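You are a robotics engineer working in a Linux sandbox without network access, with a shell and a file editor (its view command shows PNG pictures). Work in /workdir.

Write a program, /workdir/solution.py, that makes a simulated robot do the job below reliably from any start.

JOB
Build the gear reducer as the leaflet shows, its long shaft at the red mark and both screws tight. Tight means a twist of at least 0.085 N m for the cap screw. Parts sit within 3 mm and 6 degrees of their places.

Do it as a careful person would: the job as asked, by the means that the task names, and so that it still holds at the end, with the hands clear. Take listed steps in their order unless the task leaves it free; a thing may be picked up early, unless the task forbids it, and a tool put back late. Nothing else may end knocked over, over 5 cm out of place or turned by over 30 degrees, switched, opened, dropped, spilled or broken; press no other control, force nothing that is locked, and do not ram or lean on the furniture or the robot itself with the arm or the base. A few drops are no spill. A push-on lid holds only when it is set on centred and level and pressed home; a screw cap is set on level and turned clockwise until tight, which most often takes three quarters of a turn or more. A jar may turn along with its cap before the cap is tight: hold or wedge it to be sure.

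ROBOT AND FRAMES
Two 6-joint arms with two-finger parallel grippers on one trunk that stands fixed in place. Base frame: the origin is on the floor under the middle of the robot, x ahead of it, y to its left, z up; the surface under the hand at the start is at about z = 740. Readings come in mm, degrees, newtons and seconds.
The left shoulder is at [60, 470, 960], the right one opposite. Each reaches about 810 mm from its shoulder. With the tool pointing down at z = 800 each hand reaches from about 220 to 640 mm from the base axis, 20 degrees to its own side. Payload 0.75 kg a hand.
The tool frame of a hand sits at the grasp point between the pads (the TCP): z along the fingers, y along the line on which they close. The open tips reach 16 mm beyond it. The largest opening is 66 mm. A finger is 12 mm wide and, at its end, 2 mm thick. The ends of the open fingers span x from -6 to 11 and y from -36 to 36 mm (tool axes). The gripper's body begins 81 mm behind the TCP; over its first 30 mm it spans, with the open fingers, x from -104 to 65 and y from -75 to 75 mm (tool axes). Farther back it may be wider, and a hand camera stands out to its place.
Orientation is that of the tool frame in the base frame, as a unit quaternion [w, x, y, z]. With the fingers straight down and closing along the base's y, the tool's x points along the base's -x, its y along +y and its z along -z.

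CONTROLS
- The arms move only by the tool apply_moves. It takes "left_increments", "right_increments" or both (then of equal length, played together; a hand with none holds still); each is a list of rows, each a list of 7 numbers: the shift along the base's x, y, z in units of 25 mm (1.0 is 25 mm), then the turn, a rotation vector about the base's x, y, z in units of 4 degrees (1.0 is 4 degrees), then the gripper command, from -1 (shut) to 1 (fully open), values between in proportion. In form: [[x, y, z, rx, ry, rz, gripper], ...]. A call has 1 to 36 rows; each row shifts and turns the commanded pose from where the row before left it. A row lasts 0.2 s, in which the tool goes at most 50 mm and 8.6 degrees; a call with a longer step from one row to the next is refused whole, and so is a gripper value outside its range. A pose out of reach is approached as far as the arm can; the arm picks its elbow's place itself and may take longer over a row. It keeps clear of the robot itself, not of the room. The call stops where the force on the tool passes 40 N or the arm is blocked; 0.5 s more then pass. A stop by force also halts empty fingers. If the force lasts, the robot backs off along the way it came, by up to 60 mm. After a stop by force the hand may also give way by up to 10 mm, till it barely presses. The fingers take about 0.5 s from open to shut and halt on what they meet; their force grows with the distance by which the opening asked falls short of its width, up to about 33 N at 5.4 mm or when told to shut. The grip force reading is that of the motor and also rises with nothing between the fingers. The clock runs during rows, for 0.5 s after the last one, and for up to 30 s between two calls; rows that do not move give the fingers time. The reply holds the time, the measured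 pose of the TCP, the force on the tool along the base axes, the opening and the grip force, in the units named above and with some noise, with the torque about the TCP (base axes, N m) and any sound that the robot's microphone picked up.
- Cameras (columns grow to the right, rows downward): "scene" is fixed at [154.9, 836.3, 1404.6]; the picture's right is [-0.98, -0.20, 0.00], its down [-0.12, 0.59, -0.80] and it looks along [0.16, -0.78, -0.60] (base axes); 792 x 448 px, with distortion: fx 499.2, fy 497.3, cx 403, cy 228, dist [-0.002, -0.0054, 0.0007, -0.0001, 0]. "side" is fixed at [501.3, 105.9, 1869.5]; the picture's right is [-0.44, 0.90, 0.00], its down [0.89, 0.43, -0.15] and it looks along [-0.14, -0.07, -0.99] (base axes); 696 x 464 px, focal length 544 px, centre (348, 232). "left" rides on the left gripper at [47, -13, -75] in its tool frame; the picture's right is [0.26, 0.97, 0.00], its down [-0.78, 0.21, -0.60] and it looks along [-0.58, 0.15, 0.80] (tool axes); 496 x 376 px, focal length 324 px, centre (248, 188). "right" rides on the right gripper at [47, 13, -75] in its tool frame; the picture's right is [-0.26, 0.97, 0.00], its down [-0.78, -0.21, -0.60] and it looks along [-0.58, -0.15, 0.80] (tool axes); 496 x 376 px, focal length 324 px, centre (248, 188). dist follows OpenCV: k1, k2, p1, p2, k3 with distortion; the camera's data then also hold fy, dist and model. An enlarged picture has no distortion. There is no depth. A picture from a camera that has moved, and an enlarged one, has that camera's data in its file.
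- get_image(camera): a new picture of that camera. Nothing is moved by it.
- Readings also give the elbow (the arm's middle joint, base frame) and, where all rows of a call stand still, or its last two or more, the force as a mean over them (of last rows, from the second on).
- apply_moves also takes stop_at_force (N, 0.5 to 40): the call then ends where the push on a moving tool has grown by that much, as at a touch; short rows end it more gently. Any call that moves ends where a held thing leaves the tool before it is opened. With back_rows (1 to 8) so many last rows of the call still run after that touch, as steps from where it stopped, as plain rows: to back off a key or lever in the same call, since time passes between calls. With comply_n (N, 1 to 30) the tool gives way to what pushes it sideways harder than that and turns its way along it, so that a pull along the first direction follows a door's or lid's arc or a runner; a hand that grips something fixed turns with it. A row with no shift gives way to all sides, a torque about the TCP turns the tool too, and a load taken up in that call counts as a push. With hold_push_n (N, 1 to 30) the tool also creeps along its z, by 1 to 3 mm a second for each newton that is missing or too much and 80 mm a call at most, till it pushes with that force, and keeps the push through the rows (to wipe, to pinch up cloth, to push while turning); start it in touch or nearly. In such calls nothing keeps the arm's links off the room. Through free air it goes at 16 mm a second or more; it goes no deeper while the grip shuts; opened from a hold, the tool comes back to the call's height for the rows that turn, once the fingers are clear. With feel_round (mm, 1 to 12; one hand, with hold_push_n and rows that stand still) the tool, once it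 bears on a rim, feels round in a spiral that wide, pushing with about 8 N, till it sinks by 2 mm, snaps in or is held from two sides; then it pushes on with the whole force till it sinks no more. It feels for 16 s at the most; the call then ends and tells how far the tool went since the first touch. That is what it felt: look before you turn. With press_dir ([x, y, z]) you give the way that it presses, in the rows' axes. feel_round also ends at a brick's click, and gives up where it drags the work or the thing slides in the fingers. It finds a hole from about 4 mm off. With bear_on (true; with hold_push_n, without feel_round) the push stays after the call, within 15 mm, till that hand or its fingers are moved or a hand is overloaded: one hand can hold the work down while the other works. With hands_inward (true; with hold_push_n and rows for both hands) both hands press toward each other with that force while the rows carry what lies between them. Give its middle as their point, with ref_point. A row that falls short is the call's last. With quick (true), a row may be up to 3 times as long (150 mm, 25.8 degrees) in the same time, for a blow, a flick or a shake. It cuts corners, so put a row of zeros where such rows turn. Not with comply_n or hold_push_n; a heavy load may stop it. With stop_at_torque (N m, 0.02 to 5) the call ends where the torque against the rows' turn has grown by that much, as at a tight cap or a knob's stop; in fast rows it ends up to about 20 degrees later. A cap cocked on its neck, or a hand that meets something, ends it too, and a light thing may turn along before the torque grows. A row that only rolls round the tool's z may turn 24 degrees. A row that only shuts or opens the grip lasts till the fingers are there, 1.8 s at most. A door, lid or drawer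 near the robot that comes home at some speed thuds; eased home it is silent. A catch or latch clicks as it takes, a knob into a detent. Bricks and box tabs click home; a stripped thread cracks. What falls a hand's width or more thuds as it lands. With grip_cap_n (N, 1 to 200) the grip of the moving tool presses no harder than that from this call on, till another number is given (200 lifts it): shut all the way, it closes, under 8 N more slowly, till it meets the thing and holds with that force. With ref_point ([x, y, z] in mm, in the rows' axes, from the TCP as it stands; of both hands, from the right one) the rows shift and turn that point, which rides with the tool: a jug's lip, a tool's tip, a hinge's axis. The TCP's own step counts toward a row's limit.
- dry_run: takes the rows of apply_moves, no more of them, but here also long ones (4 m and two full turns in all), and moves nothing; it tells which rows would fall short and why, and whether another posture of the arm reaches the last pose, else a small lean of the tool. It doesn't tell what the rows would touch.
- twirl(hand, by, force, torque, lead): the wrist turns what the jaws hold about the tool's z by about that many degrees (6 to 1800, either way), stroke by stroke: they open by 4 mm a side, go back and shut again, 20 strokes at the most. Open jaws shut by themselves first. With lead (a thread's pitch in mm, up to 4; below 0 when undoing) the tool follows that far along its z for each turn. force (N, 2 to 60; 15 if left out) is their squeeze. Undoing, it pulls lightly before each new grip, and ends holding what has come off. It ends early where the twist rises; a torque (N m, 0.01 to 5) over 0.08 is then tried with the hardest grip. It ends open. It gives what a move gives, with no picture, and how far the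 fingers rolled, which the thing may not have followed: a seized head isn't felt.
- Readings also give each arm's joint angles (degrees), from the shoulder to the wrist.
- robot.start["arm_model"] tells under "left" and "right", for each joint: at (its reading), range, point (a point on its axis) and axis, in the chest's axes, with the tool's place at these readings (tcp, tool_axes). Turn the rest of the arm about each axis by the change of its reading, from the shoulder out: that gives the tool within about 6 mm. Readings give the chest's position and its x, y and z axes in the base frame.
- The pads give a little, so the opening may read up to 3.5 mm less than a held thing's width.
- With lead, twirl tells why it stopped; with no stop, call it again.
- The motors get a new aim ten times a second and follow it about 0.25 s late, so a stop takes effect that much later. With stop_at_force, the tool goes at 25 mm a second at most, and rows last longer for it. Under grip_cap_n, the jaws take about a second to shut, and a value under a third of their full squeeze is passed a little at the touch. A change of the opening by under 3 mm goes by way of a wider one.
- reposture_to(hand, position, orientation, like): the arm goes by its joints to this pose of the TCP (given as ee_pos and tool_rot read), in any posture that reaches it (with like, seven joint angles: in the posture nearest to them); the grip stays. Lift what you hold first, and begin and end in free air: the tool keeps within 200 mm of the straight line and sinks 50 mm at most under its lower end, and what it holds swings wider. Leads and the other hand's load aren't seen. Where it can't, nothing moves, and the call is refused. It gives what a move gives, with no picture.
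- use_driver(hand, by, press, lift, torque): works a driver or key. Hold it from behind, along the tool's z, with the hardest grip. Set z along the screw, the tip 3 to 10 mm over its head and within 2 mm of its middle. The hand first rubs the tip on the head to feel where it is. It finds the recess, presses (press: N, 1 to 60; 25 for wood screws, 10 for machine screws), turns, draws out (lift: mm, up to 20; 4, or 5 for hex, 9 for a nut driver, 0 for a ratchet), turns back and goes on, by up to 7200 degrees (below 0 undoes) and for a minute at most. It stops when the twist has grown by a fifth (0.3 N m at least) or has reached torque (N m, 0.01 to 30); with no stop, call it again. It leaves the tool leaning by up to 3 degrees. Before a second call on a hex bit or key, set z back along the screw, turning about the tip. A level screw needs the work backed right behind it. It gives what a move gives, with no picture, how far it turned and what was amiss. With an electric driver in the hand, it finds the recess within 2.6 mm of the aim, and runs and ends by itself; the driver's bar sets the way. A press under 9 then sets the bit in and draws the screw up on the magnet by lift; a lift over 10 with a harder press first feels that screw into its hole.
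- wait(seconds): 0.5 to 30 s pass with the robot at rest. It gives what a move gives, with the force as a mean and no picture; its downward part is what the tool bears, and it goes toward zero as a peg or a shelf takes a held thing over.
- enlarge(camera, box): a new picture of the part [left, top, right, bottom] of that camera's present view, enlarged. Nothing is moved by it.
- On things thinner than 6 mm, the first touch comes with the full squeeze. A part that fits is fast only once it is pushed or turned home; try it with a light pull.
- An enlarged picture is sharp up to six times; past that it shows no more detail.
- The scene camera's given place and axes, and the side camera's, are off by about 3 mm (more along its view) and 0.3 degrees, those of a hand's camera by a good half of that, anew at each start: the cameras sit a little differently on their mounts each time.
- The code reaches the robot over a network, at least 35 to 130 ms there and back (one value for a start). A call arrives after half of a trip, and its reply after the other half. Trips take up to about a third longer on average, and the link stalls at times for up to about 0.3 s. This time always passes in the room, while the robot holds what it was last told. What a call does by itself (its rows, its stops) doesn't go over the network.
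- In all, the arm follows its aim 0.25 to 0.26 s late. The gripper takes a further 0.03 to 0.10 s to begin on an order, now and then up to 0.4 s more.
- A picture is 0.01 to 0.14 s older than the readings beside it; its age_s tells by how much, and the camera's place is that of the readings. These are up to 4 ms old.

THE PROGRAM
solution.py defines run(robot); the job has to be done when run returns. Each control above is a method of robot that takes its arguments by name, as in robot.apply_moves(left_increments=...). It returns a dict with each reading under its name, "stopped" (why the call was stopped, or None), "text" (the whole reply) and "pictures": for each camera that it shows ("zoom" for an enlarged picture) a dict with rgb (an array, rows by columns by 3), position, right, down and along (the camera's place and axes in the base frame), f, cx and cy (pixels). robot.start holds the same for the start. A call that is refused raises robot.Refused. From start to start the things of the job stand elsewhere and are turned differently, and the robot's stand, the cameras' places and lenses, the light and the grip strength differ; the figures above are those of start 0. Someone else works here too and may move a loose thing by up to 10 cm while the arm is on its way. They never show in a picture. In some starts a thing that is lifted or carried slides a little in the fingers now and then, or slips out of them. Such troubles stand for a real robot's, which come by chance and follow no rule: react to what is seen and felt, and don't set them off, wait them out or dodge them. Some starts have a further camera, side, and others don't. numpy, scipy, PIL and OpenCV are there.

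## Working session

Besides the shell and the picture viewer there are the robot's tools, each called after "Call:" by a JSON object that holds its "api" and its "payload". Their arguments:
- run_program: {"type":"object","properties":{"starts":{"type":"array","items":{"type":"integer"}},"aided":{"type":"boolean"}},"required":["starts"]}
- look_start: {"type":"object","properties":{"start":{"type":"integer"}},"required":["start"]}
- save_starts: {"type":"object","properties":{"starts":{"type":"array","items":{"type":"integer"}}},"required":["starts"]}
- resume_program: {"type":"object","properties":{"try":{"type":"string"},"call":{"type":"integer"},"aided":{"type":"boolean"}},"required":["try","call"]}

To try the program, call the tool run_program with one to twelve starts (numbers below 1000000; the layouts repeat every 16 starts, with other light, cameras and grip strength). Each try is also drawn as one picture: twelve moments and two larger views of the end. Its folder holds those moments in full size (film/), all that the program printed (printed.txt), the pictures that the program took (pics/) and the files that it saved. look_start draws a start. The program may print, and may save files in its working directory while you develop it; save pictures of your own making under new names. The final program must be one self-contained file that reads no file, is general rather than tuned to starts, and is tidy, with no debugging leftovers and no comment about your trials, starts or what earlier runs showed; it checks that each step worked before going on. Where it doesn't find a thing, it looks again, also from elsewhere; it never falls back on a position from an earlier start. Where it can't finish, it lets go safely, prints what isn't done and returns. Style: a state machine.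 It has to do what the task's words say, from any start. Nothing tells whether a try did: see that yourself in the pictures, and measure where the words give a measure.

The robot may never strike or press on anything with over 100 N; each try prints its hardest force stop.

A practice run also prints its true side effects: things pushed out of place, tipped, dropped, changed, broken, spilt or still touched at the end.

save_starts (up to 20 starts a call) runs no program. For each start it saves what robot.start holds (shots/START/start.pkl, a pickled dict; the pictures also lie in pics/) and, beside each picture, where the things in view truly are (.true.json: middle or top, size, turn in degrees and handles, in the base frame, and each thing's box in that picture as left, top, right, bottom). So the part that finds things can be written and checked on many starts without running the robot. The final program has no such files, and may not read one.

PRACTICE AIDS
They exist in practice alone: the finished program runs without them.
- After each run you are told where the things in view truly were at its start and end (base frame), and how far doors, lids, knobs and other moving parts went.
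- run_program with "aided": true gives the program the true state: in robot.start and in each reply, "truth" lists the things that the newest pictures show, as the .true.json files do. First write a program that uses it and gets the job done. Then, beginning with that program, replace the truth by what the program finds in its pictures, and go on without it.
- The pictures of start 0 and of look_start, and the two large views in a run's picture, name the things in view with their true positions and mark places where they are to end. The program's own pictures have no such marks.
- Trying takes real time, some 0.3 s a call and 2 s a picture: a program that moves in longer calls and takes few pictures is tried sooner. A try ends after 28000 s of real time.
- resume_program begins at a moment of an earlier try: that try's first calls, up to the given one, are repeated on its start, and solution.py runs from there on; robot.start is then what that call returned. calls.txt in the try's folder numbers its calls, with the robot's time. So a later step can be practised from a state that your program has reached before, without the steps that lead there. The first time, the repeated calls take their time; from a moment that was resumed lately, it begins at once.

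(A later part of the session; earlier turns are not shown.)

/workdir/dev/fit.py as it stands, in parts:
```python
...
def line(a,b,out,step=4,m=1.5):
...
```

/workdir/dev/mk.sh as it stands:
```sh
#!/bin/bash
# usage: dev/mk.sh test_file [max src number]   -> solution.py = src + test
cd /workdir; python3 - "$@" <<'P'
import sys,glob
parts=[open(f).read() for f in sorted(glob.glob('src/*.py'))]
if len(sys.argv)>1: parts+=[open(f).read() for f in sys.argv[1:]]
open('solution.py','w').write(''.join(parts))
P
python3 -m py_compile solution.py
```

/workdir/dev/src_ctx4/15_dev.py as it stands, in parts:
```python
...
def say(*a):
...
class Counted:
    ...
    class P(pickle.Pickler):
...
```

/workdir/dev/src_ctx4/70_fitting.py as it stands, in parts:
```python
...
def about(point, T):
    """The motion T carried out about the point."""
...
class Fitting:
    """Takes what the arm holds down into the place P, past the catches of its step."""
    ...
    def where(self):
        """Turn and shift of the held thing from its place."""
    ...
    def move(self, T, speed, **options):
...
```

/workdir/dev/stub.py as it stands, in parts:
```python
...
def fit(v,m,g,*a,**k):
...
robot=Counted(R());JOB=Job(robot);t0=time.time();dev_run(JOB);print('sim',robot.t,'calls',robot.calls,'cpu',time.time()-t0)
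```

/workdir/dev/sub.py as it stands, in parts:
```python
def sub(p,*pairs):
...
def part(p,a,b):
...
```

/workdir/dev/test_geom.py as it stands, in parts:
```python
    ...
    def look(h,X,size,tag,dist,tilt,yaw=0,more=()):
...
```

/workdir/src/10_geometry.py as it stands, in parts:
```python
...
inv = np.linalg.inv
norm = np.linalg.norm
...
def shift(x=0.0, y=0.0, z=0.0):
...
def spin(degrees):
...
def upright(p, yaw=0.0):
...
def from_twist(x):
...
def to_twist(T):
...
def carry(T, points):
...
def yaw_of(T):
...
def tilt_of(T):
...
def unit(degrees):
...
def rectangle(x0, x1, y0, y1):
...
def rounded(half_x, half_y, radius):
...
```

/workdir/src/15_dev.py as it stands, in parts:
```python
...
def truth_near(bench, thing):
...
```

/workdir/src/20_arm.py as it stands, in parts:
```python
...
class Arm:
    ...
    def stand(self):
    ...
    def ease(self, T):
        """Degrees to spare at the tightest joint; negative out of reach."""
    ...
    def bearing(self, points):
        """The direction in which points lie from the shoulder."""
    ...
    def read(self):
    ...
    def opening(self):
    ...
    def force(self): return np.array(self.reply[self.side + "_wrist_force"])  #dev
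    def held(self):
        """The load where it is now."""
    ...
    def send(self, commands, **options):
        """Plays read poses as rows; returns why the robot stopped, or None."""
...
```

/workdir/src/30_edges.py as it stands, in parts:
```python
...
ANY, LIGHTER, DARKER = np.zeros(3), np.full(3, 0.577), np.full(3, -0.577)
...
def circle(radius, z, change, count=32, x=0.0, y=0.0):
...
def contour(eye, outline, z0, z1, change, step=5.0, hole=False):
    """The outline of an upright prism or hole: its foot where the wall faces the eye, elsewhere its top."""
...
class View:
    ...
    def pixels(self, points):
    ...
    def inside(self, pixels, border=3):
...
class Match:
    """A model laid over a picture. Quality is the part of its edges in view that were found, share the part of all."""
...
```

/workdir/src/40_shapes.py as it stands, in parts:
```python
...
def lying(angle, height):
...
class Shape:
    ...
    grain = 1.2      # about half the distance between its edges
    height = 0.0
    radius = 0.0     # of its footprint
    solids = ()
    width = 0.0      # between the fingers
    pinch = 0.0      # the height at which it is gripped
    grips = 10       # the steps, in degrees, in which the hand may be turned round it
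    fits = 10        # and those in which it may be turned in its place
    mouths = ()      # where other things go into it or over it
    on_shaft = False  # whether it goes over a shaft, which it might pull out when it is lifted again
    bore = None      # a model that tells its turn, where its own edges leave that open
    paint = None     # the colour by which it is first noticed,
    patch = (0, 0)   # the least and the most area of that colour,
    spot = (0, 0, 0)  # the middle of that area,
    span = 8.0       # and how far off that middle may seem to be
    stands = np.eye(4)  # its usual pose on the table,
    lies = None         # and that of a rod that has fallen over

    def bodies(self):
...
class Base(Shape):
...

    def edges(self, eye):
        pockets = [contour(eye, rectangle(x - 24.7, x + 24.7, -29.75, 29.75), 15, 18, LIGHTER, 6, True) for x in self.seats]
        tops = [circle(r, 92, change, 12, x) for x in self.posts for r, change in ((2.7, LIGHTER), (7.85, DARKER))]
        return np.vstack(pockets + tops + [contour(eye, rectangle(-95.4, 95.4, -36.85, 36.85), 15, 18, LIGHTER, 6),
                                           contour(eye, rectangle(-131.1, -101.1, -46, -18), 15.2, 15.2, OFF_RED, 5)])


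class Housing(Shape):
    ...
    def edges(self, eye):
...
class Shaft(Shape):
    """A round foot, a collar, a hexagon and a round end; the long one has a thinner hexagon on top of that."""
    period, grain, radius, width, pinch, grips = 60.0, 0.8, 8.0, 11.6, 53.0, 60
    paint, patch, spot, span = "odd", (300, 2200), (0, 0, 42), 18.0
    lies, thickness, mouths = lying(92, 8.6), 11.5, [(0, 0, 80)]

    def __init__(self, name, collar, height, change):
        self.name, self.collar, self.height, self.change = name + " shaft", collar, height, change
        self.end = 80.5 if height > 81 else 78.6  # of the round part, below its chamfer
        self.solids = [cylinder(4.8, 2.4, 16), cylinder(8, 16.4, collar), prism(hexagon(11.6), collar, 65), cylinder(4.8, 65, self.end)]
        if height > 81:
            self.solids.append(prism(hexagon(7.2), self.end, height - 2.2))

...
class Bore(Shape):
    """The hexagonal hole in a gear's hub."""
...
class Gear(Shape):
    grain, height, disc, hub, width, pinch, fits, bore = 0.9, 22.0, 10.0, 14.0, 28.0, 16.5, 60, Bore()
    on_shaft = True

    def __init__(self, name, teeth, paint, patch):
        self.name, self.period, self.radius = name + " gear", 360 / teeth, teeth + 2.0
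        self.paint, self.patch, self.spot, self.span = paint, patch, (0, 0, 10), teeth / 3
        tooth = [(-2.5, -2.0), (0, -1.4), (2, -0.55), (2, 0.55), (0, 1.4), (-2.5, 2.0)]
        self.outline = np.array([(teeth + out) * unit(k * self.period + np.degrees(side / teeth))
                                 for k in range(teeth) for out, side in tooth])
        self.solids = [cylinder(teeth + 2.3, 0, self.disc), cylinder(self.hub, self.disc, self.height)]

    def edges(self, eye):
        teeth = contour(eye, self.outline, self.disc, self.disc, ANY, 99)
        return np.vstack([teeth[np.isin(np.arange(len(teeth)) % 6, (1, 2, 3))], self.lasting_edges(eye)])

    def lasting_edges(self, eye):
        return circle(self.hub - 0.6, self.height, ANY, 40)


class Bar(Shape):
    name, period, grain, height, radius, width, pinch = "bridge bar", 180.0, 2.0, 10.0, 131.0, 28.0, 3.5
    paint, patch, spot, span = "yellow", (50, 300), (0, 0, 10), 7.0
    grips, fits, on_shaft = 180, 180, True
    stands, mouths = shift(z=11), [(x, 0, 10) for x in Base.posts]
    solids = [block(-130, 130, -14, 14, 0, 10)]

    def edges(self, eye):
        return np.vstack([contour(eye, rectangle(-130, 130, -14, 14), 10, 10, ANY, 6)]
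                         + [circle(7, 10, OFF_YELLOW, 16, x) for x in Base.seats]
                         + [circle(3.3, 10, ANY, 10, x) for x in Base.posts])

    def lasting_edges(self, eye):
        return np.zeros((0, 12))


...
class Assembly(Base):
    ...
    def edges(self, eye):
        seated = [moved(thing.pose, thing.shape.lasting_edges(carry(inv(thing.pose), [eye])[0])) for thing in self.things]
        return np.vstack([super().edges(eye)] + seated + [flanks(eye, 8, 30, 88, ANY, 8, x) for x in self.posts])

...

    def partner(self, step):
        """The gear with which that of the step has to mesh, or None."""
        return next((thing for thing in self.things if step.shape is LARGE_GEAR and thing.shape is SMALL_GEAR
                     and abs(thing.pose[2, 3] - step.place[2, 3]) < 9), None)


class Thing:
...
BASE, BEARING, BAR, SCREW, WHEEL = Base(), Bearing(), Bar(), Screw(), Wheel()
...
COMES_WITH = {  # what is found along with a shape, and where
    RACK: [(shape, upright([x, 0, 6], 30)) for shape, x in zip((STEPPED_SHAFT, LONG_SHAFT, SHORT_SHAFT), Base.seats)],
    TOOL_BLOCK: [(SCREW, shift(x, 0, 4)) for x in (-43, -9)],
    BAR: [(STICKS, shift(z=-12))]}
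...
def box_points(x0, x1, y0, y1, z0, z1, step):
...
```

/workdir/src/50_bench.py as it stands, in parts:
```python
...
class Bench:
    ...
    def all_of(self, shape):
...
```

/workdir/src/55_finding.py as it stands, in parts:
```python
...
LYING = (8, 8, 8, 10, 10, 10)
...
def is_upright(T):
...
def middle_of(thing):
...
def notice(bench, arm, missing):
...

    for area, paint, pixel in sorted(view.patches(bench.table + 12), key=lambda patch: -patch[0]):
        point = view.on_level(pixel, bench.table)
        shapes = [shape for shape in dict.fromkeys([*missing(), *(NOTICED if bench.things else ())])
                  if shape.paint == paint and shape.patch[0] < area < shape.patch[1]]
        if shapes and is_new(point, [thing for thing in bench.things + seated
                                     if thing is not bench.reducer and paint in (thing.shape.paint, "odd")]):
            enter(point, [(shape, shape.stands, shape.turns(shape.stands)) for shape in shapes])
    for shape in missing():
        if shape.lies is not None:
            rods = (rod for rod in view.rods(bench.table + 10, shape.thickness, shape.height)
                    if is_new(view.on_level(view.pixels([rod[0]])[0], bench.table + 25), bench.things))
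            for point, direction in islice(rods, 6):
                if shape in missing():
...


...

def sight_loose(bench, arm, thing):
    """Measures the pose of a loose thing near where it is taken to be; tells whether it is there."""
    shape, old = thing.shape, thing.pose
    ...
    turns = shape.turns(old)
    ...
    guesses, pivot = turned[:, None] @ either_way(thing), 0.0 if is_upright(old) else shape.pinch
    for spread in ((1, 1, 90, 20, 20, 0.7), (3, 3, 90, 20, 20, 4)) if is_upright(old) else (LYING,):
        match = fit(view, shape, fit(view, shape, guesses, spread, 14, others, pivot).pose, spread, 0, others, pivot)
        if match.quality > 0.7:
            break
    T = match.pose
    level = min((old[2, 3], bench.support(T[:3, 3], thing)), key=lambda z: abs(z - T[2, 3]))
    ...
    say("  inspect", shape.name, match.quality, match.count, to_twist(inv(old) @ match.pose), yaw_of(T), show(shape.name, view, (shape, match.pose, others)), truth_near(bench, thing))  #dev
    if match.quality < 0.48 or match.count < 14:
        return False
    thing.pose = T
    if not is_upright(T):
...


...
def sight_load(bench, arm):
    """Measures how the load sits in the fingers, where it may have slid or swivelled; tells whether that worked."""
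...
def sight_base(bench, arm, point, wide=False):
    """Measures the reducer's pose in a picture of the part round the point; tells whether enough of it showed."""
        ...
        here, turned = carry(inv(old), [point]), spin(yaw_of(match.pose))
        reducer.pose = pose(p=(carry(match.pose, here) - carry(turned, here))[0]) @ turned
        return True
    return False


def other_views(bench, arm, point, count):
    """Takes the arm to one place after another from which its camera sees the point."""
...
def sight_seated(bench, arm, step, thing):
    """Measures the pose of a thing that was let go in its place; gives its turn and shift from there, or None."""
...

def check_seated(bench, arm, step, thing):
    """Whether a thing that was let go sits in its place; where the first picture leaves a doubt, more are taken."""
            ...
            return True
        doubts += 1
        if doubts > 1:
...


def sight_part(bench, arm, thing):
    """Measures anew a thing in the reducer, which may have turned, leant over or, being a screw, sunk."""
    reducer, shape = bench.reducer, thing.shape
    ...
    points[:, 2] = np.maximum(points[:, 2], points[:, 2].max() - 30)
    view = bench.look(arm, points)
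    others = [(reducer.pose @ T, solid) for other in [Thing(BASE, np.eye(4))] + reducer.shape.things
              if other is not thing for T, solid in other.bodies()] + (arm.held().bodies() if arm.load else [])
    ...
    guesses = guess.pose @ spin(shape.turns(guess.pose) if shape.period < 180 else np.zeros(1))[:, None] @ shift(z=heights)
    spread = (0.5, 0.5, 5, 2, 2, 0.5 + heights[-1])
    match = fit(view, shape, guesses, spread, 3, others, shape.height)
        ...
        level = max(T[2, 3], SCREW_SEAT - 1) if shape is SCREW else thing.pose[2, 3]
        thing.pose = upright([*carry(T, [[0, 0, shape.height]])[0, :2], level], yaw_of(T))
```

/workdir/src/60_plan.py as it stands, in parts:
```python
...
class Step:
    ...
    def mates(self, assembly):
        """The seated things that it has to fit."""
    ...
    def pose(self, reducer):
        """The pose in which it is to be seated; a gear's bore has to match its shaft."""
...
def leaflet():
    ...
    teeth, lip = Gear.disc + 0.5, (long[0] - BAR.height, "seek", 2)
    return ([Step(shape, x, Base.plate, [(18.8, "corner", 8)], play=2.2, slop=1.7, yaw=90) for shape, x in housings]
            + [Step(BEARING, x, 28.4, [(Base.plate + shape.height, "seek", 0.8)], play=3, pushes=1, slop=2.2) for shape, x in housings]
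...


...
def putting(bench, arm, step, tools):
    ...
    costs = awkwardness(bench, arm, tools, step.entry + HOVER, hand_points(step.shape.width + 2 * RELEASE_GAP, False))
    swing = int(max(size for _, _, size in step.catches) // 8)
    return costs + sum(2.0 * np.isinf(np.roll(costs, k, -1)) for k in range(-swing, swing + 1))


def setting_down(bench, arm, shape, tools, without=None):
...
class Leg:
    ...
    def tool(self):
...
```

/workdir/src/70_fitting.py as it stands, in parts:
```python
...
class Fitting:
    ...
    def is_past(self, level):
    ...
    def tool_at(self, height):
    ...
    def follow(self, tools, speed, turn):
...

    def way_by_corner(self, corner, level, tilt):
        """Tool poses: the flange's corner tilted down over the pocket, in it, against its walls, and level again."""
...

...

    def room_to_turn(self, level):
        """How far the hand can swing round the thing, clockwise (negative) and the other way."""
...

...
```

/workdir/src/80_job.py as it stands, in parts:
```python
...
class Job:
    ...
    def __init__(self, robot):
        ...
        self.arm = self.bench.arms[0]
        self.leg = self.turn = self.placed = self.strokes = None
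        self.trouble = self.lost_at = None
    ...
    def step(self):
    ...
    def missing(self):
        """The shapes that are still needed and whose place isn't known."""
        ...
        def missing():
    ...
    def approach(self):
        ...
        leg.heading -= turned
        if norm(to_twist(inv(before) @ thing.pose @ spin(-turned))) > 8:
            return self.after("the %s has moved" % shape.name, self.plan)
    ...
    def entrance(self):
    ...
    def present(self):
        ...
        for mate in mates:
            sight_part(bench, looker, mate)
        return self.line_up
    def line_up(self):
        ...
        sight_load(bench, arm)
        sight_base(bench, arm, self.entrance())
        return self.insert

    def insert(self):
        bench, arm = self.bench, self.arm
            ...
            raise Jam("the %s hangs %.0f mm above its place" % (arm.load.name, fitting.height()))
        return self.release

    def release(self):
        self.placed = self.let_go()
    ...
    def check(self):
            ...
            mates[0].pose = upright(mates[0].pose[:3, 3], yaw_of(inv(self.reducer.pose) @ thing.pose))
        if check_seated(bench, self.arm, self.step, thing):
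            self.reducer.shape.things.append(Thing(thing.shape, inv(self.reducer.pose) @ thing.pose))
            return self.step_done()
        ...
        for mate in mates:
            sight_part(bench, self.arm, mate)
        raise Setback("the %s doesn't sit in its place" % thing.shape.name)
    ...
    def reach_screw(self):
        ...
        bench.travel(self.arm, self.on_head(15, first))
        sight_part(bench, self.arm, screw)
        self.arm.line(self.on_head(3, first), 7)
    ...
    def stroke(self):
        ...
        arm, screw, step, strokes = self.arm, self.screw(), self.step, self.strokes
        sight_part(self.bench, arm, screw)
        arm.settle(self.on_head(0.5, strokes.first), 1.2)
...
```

View /workdir/runs/023_start160/film.png

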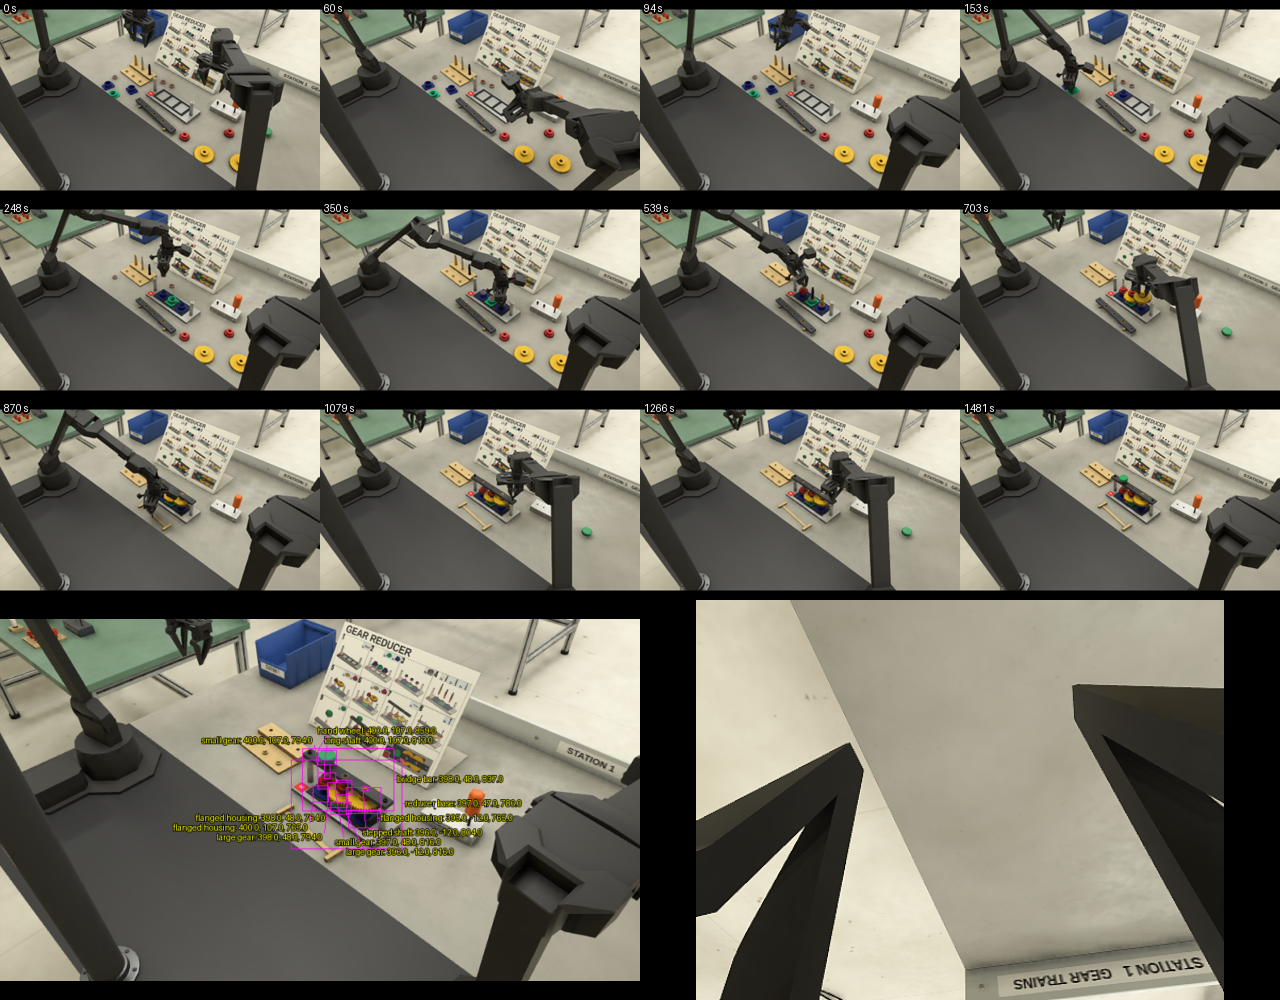

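```bash
cd /workdir; cp -r src dev/src_ctx10; cat > /tmp/e1.py <<'E'
exec(open('/workdir/dev/sub.py').read())
sub('src/40_shapes.py',
('''    mouths = ()      # where other things go into it or over it
''','''    mouths = ()      # where other things go into it or over it
    leeway = 0.3     # how far its top may lie off its place once it is seated
'''),
('''    def edges(self, eye):
        pockets = [contour(eye, rectangle(x - 24.7, x + 24.7, -29.75, 29.75), 15, 18, LIGHTER, 6, True) for x in self.seats]
''','''    def edges(self, eye, empty=seats):
        pockets = [contour(eye, rectangle(x - 24.7, x + 24.7, -29.75, 29.75), 15, 18, LIGHTER, 6, True) for x in empty]
'''),
('''    def edges(self, eye):
        return np.vstack([contour(eye, rounded(29, 24, 7.7), 0, 4.4, self.change, 3.5),
                          circle(14.58, self.height, ANY), circle(self.boss - 0.82, self.height, ANY)])
''','''    def edges(self, eye, foot=0.0):
        return np.vstack([contour(eye, rounded(29, 24, 7.7), foot, 4.4, self.change, 3.5),
                          circle(14.58, self.height, ANY), circle(self.boss - 0.82, self.height, ANY)])

    def lasting_edges(self, eye):
        return self.edges(eye, 3.5)
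'''),
('''    lies, thickness, mouths = lying(92, 8.6), 11.5, [(0, 0, 80)]''','''    lies, thickness, mouths, leeway = lying(92, 8.6), 11.5, [(0, 0, 80)], 2.5'''),
('''bore = 0.9, 22.0, 10.0, 14.0, 28.0, 16.5, 60, Bore()
    on_shaft = True''','''bore = 0.9, 22.0, 10.0, 14.0, 28.0, 16.5, 60, Bore()
    on_shaft, leeway = True, 1.5'''),
('''    grips, fits, on_shaft = 180, 180, True''','''    grips, fits, on_shaft, leeway = 180, 180, True, 2.5'''),
('''        return np.vstack([super().edges(eye)] + seated + [flanks''','''        empty = [x for x in self.seats if all(abs(thing.pose[0, 3] - x) > 15 for thing in self.things)]
        return np.vstack([super().edges(eye, empty)] + seated + [flanks'''),
('''    def partner(self, step):''','''    def seat(self, thing, T, level):
        """Enters a seated thing's measured pose, as far as its leeway allows; gives the shift that is left over."""
        top, places = carry(T, [[0, 0, thing.shape.height]])[0, :2], np.array(self.seats + self.posts)
        off = top - [places[np.abs(places - top[0]).argmin()], 0]
        excess = off * max(0, 1 - thing.shape.leeway / (norm(off) + 1e-9))
        thing.pose = upright([*(top - excess), level], 90 if isinstance(thing.shape, Housing) else yaw_of(T))
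        return excess

    def partner(self, step):'''))
sub('src/55_finding.py',
('''        reducer.pose = pose(p=(carry(match.pose, here) - carry(turned, here))[0]) @ turned
''','''        reducer.pose = pose(p=(carry(match.pose, here) - carry(turned, here))[0]) @ turned
        reducer.pose[2, 3] = np.clip(reducer.pose[2, 3], bench.table - 2, bench.table + 2)
'''),
(part('src/55_finding.py','def check_seated','        doubts += 1'),'''def check_seated(bench, arm, step, thing, felt):
    """Whether a thing that was let go sits in its place; felt tells that the hand had brought it all the way down.

    Where the first picture leaves a doubt, more are taken."""
    place = bench.reducer.pose @ step.place
    views, doubts = other_views(bench, arm, place[:3, 3] + [0, 0, thing.shape.height], 3), 0
    slop, aside = (max(step.slop, 0.6 * step.hold), 7) if felt and step.hold > 5 else (step.slop, 3.5)
    for _ in chain([None], views):
        miss = sight_seated(bench, arm, step, thing)
        if miss is None:
            continue
        if abs(miss[5]) < slop and norm(miss[3:5]) < aside and norm(miss[:2]) < aside:
            return True
'''),
('''def sight_part(bench, arm, thing):
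    """Measures anew a thing in the reducer, which may have turned, leant over or, being a screw, sunk."""''',
'''def sight_part(bench, arm, thing, point):
    """Measures anew, near the point, a thing in the reducer, which may have turned, leant over or, being a screw, sunk."""'''),
('''    view = bench.look(arm, points)
    others = [(reducer.pose''','''    view = bench.look(arm, point + box_points(-35, 35, -35, 35, 0, 1, 70) if shape is BAR else points)
    others = [(reducer.pose'''),
('''    spread = (0.5, 0.5, 5, 2, 2, 0.5 + heights[-1])''','''    spread = (0.1, 0.1, 1, 4, 4, 0.5) if shape is BAR else (0.5, 0.5, 5, 2, 2, 0.5 + heights[-1])'''),
('''        thing.pose = upright([*carry(T, [[0, 0, shape.height]])[0, :2], level], yaw_of(T))''',
'''        reducer.pose = reducer.pose @ shift(*reducer.shape.seat(thing, T, level))'''),
('''    for shape in missing():
        if shape.lies is not None:''','''    for stand in list(bench.things):
        for shape, T in COMES_WITH.get(stand.shape, []):
            thing = Thing(shape, stand.pose @ T)
            vacant = all(norm(other.pose[:3, 3] - thing.pose[:3, 3]) > 15 for other in bench.all_of(shape))
            if shape in missing() and vacant and view.inside(view.pixels([middle_of(thing)]), 40)[0] and sight_loose(bench, arm, thing, 0.6):
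                bench.things.append(thing)
    for shape in missing():
        if shape.lies is not None:'''),
('def sight_loose(bench, arm, thing):','def sight_loose(bench, arm, thing, quality=0.48):'),
('    if match.quality < 0.48 or match.count < 14:\n        return False\n    thing.pose = T','    if match.quality < quality or match.count < 14:\n        return False\n    thing.pose = T'),
('''    for spread in ((1, 1, 90, 20, 20, 0.7), (3, 3, 90, 20, 20, 4)) if is_upright(old) else (LYING,):
        match = fit(view, shape, fit(view, shape, guesses, spread, 14, others, pivot).pose, spread, 0, others, pivot)
        if match.quality > 0.7:
            break
''','''    match = Match(old)
    for spread in ((1, 1, 90, 20, 20, 0.7), (3, 3, 90, 20, 20, 4)) if is_upright(old) else (LYING,):
        if match.quality < 0.7:
            other = fit(view, shape, fit(view, shape, guesses, spread, 14, others, pivot).pose, spread, 0, others, pivot)
            match = other if other.quality > match.quality + 0.1 else match
'''))
sub('src/80_job.py',
('''        if norm(to_twist(inv(before) @ thing.pose @ spin(-turned))) > 8:''','''        if norm(to_twist(inv(before) @ thing.pose @ spin(-turned)) * [1, 1, 0.3, 1, 1, 1]) > 8:'''),
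('''            sight_part(bench, looker, mate)''','''            sight_part(bench, looker, mate, self.entrance())'''),
('''        sight_base(bench, arm, self.entrance())
        return self.insert''','''        sight_base(bench, arm, self.entrance())
        if self.step.shape in (BEARING, SCREW) or isinstance(self.step.shape, Shaft):
            sight_part(bench, arm, self.step.mates(self.reducer.shape)[0], self.entrance())
        return self.insert'''),
('''        return self.release

    def release(self):''','''        self.felt = fitting.height() < self.step.play + 1
        return self.release

    def release(self):'''),
('self.leg = self.turn = self.placed = self.strokes = None','self.leg = self.turn = self.placed = self.felt = self.strokes = None'),
('''        if check_seated(bench, self.arm, self.step, thing):
            self.reducer.shape.things.append(Thing(thing.shape, inv(self.reducer.pose) @ thing.pose))''','''        if check_seated(bench, self.arm, self.step, thing, self.felt):
            self.reducer.shape.seat(thing, inv(self.reducer.pose) @ thing.pose, self.step.place[2, 3])
            self.reducer.shape.things.append(thing)'''),
('            sight_part(bench, self.arm, mate)','            sight_part(bench, self.arm, mate, self.entrance())'),
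('        sight_part(bench, self.arm, screw)','        sight_part(bench, self.arm, screw, head)'),
('        sight_part(self.bench, arm, screw)','        sight_part(self.bench, arm, screw, arm.tool()[:3, 3])'))
sub('src/60_plan.py',
('[(18.8, "corner", 8)]','[(18.8, "corner", 6)]'),
('''    swing = int(max(size for _, _, size in step.catches) // 8)
''','''    swing = int(max(size for _, _, size in step.catches) // 8)
    if isinstance(step.shape, Housing):  # it is tilted down on the side away from the arm
        costs += np.clip(6 - arm.ease(shift(*20 * unit(arm.bearing(step.pose(bench.reducer)[:3, 3]))) @ tools), 0, 16) / 2
'''))
sub('src/70_fitting.py',
(part('src/70_fitting.py','    def way_by_corner','    def room_to_turn'),'''    def way_by_corner(self, corner, stages):
        """Tool poses by stage: how far the flange's corner goes outward, its height, and the tilt and the turn about it."""
        outward = self.P[:3, :2] @ np.sign(corner)
        axis, tip = np.cross([0, 0, 1], outward) / norm(outward), carry(self.P, [[*corner, 0]])[0]
        return np.array([pose(p=reach * outward + [0, 0, height]) @ about(tip, from_twist(np.r_[tilt * axis + [0, 0, turn], 0, 0, 0]))
                         for reach, height, tilt, turn in stages]) @ self.tool_at(0)

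    def outer_corners(self):
        away = unit(self.arm.bearing(self.P[:3, 3]))
        return sorted(self.step.shape.corners, key=lambda corner: -away @ self.P[:2, :2] @ np.sign(corner))

    def corner(self, level, tilt):
        """Dips a corner of the flange into the pocket, pushes it against two walls and wriggles the rest in."""
        arm, corners = self.arm, self.outer_corners()
        for k in (0, 0, 1, 0, 1, 2):
            above, down, against, *rest = self.way_by_corner(corners[k], [
                (-3.5, level + 4, tilt, 0), (-3.5, 0.5, tilt, 0), (4, 0, tilt, 0), (4, -1, 2, 2), (4, -1.5, 1, -2), (4, -2.5, 0, 0)])
            arm.line(above, 7, turn=3)
            arm.line(above, 7, turn=3)
            for tools in ([down], [against], rest):
                self.follow(np.array(tools), 2.5, 1.5)
                say("   corner", k, to_twist(inv(tools[-1] @ arm.in_hand) @ arm.held().pose), arm.force())  #dev
            sight_load(self.bench, arm)
            say("   cornered", self.where())  #dev
            if self.is_past(level) and tilt_of(arm.held().pose) < 2.5:
                self.move(-1, 3)
                return True
            self.move(level + 10, 4)
            sight_base(self.bench, arm, self.P[:3, 3])
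            self.P = self.bench.reducer.pose @ self.step.place @ spin(180 * round(yaw_of(inv(self.bench.reducer.pose @ self.step.place) @ self.P) / 180))
        return False

'''))
E
python3 /tmp/e1.py
cat > dev/t_exp.py <<'E'

EXP = range(176, 182)
def dev_setup(job, n):
    plan, recover, give_up = job.plan, job.recover, job.give_up
    def wrapped():
        return job.finish if job.robot.t > 1130 else plan()
    def limited():
        return job.finish if job.robot.t > 1180 else recover()
    for f, name in ((wrapped, "plan"), (limited, "recover")):
        f.__name__ = name; setattr(job, name, f)
    if n not in EXP: return
    normal, done = Fitting.corner, set()
    def corner(self, level, tilt):
        arm, bench = self.arm, self.bench
        if self.step.along in done: return normal(self, level, tilt)
        done.add(self.step.along)
        for trial in range(10):
            v = "ABCDE"[(trial + n + len(done)) % 5]
            t, k, d = dict(A=8, E=4).get(v, 6), 3 if v == "D" else trial // 5, -2.5 * (v == "D")
            stages = [(-3.5, level + 4, t, 0), (-3.5, 0.5, t, 0), (4, d, t, 0)] + ([(4, -2.5, 0, 0)] if v == "A" else [(4, d - 1, 2, 2), (4, d - 1.5, 1, -2), (4, d - 2.5, 0, 0)])
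            c = self.outer_corners()[k]
            above, down, against, *rest = tools = self.way_by_corner(c, stages)
            say("TRIAL", v, k, "dir", unit(arm.bearing(self.P[:3, 3])) @ self.P[:2, :2] @ np.sign(c) / 1.414, "ease", arm.ease(tools).min())
            arm.line(above, 7, turn=3); arm.line(above, 7, turn=3)
            say("   above", to_twist(inv(above @ arm.in_hand) @ arm.held().pose))
            for j, some in enumerate(([down], [against], rest)):
                if v == "C" and j == 2: arm.send([arm.command] * 2, grip_cap_n=3); say("   light", arm.opening(), arm.reply[arm.side + "_gripper_force"])
                self.follow(np.array(some), 2.5, 2 if v == "A" else 1.5)
                say("   corner", k, to_twist(inv(some[-1] @ arm.in_hand) @ arm.held().pose), arm.force())
            sight_load(bench, arm)
            say("RESULT", v, self.where(), truth_near(bench, arm.held()))
            if v == "C":
                self.move(self.height(), 3); arm.send([arm.command] * 3, grip_cap_n=200)
            self.move(level + 10, 4)
            sight_load(bench, arm); sight_base(bench, arm, self.P[:3, 3])
            self.P = bench.reducer.pose @ self.step.place @ spin(180 * round(yaw_of(inv(bench.reducer.pose @ self.step.place) @ self.P) / 180))
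        return normal(self, level, tilt)
    Fitting.corner = corner
E
cat dev/stub.py | head -70
```

```text
"""kinematic stub with an oracle for sight: catches crashes only"""
import sys,pickle,os,json,numpy as np,time
n=int(sys.argv[1]);ARGV=sys.argv;sys.argv=sys.argv[:1];__name__='stub'
exec(open('/workdir/dev/planall.py').read());world=layout(n%16)
for f in ['/workdir/src/15_dev.py']+ARGV[2:]: exec(open(f).read())
os.makedirs(f'/tmp/x_start{n}',exist_ok=True);os.chdir(f'/tmp/x_start{n}')
if not world.all_of(TOOL_BLOCK):
    P=upright([300,-500,740]);world.things+=[Thing(TOOL_BLOCK,P)]+[Thing(s,P@T) for s,T in COMES_WITH[TOOL_BLOCK]]
s0=pickle.load(open(f'/workdir/shots/{n%32}/start.pkl','rb'));rng=np.random.default_rng(n);P_FAIL=float(os.environ.get('FAIL',0))
class R:
    start=s0;Refused=EOFError
    def __init__(s): s.A={k:Arm(s,k) for k in('left','right')};s.T={k:a.read() for k,a in s.A.items()};s.o=dict(left=66,right=66);s.t=0;s.floor=None
    def rep(s,**k):
        r=dict(s0);r['t']=s.t;r['text']='t: 0'
        for a,T in s.T.items():
            x,y,z,w=Rotation.from_matrix(T[:3,:3]).as_quat();r[a+'_tool_rot']=[w,x,y,z];r[a+'_ee_pos']=T[:3,3].tolist();r[a+'_opening']=s.o[a]
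        r.update(k);return r
    def apply_moves(s,**k):
        for a,arm in s.A.items():
            for row in k.get(a+'_increments',[]):
                row=np.array(row);assert np.linalg.norm(row[:3])<=2 and np.linalg.norm(row[3:6])<=2.15*(3 if k.get('quick') else 1) and abs(row[6])<=1,row
                C=arm.command;arm.command=pose(Rotation.from_rotvec(row[3:6]*4,degrees=True).as_matrix()@C[:3,:3],C[:3,3]+25*row[:3]);s.o[a]=33*(row[6]+1) or JOB.step.shape.width-1;s.t+=.2
                q=arm.inverse(arm.command);q0=arm.inverse(s.T[a]);sag,f=arm.slack(q0);sag,f=arm.slack(q-sag);s.T[a]=arm.forward(np.clip(q0,q-sag-f,q-sag+f))
        s.t+=.6
        stopped="stub" if rng.random()<P_FAIL/5 else "torque" if "stop_at_torque" in k and rng.random()<.3 else None
        if stopped:
            for a,arm in s.A.items():
                if a+'_increments' in k: arm.command=s.T[a]
        if rng.random()<P_FAIL/10 and JOB.arm.load:
            s.o[JOB.arm.side]=0;s.drop(JOB.arm.load)
        return s.rep(stopped=stopped)
    def drop(s,shape):
        spots,c=free_spots(JOB.bench,shape);world.things.append(Thing(shape,pose(p=spots[rng.integers(len(spots))])@(shape.stands if shape.lies is None else shape.lies)))
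    def get_image(s,camera):
        r=s.enlarge(camera,0);r['pictures'][camera]=r['pictures']['zoom'];return r
    def enlarge(s,camera,box):
        C=s.T[camera]@s.A[camera].mount;p=dict(s0['pictures'][camera]);p.update(position=C[:3,3],right=C[:3,0],down=C[:3,1],along=C[:3,2]);return s.rep(pictures={'zoom':p})
def fit(v,m,g,*a,**k):
    g=np.reshape(g,(-1,4,4))
    if m is BASE: return Match(world.reducer.pose,.9,99,.9,np.eye(6))
    if rng.random()<P_FAIL:
        if JOB.leg and m is JOB.leg.thing.shape and JOB.leg.thing in JOB.bench.things and len(world.all_of(m))<2: world.things.append(Thing(m,JOB.leg.thing.pose))
        return Match(g[0],.1,3,.1,np.eye(6))
    return Match(g[len(g)//2],.9,99,.9,np.eye(6))
def notice(bench,arm,missing):
    v=bench.look(arm)
    for t in list(world.things):
        s=BASE if t is world.reducer else t.shape
        if s in missing() and v.inside(v.pixels([t.pose[:3,3]]),20)[0]:
            register(bench,Thing(s,t.pose),missing())
            for o in list(world.things):
                if o is not world.reducer and (o is t or o.shape in [x for x,_ in COMES_WITH.get(s,[])]): world.things.remove(o)
if P_FAIL:
    real=Fitting.is_past;Fitting.is_past=lambda s,l:real(s,l) and rng.random()>.3
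robot=Counted(R());JOB=Job(robot);t0=time.time();dev_run(JOB);print('sim',robot.t,'calls',robot.calls,'cpu',time.time()-t0)
```

```bash
cd /workdir; export OMP_NUM_THREADS=1; (python3 dev/stub.py 177 dev/t_exp.py; grep -c . /tmp/x_start177/log.txt; grep '!!!!' /tmp/x_start177/log.txt | head -5) 2>&1 | tail -8 & (FAIL=0.05 python3 dev/stub.py 186; grep -A8 Traceback /tmp/x_start186/log.txt | head -20) 2>&1 | tail -22; wait; dev/mk.sh dev/t_exp.py
```

```text
Not done: seating a screw, +118 mm along the base and 3 more
sim 1145.800000000091 calls 781 cpu 14.527864456176758
696
Giving up: the screw has moved
Not done: seating a screw, +118 mm along the base and 3 more
sim 1459.8000000001357 calls 973 cpu 30.173381090164185
```

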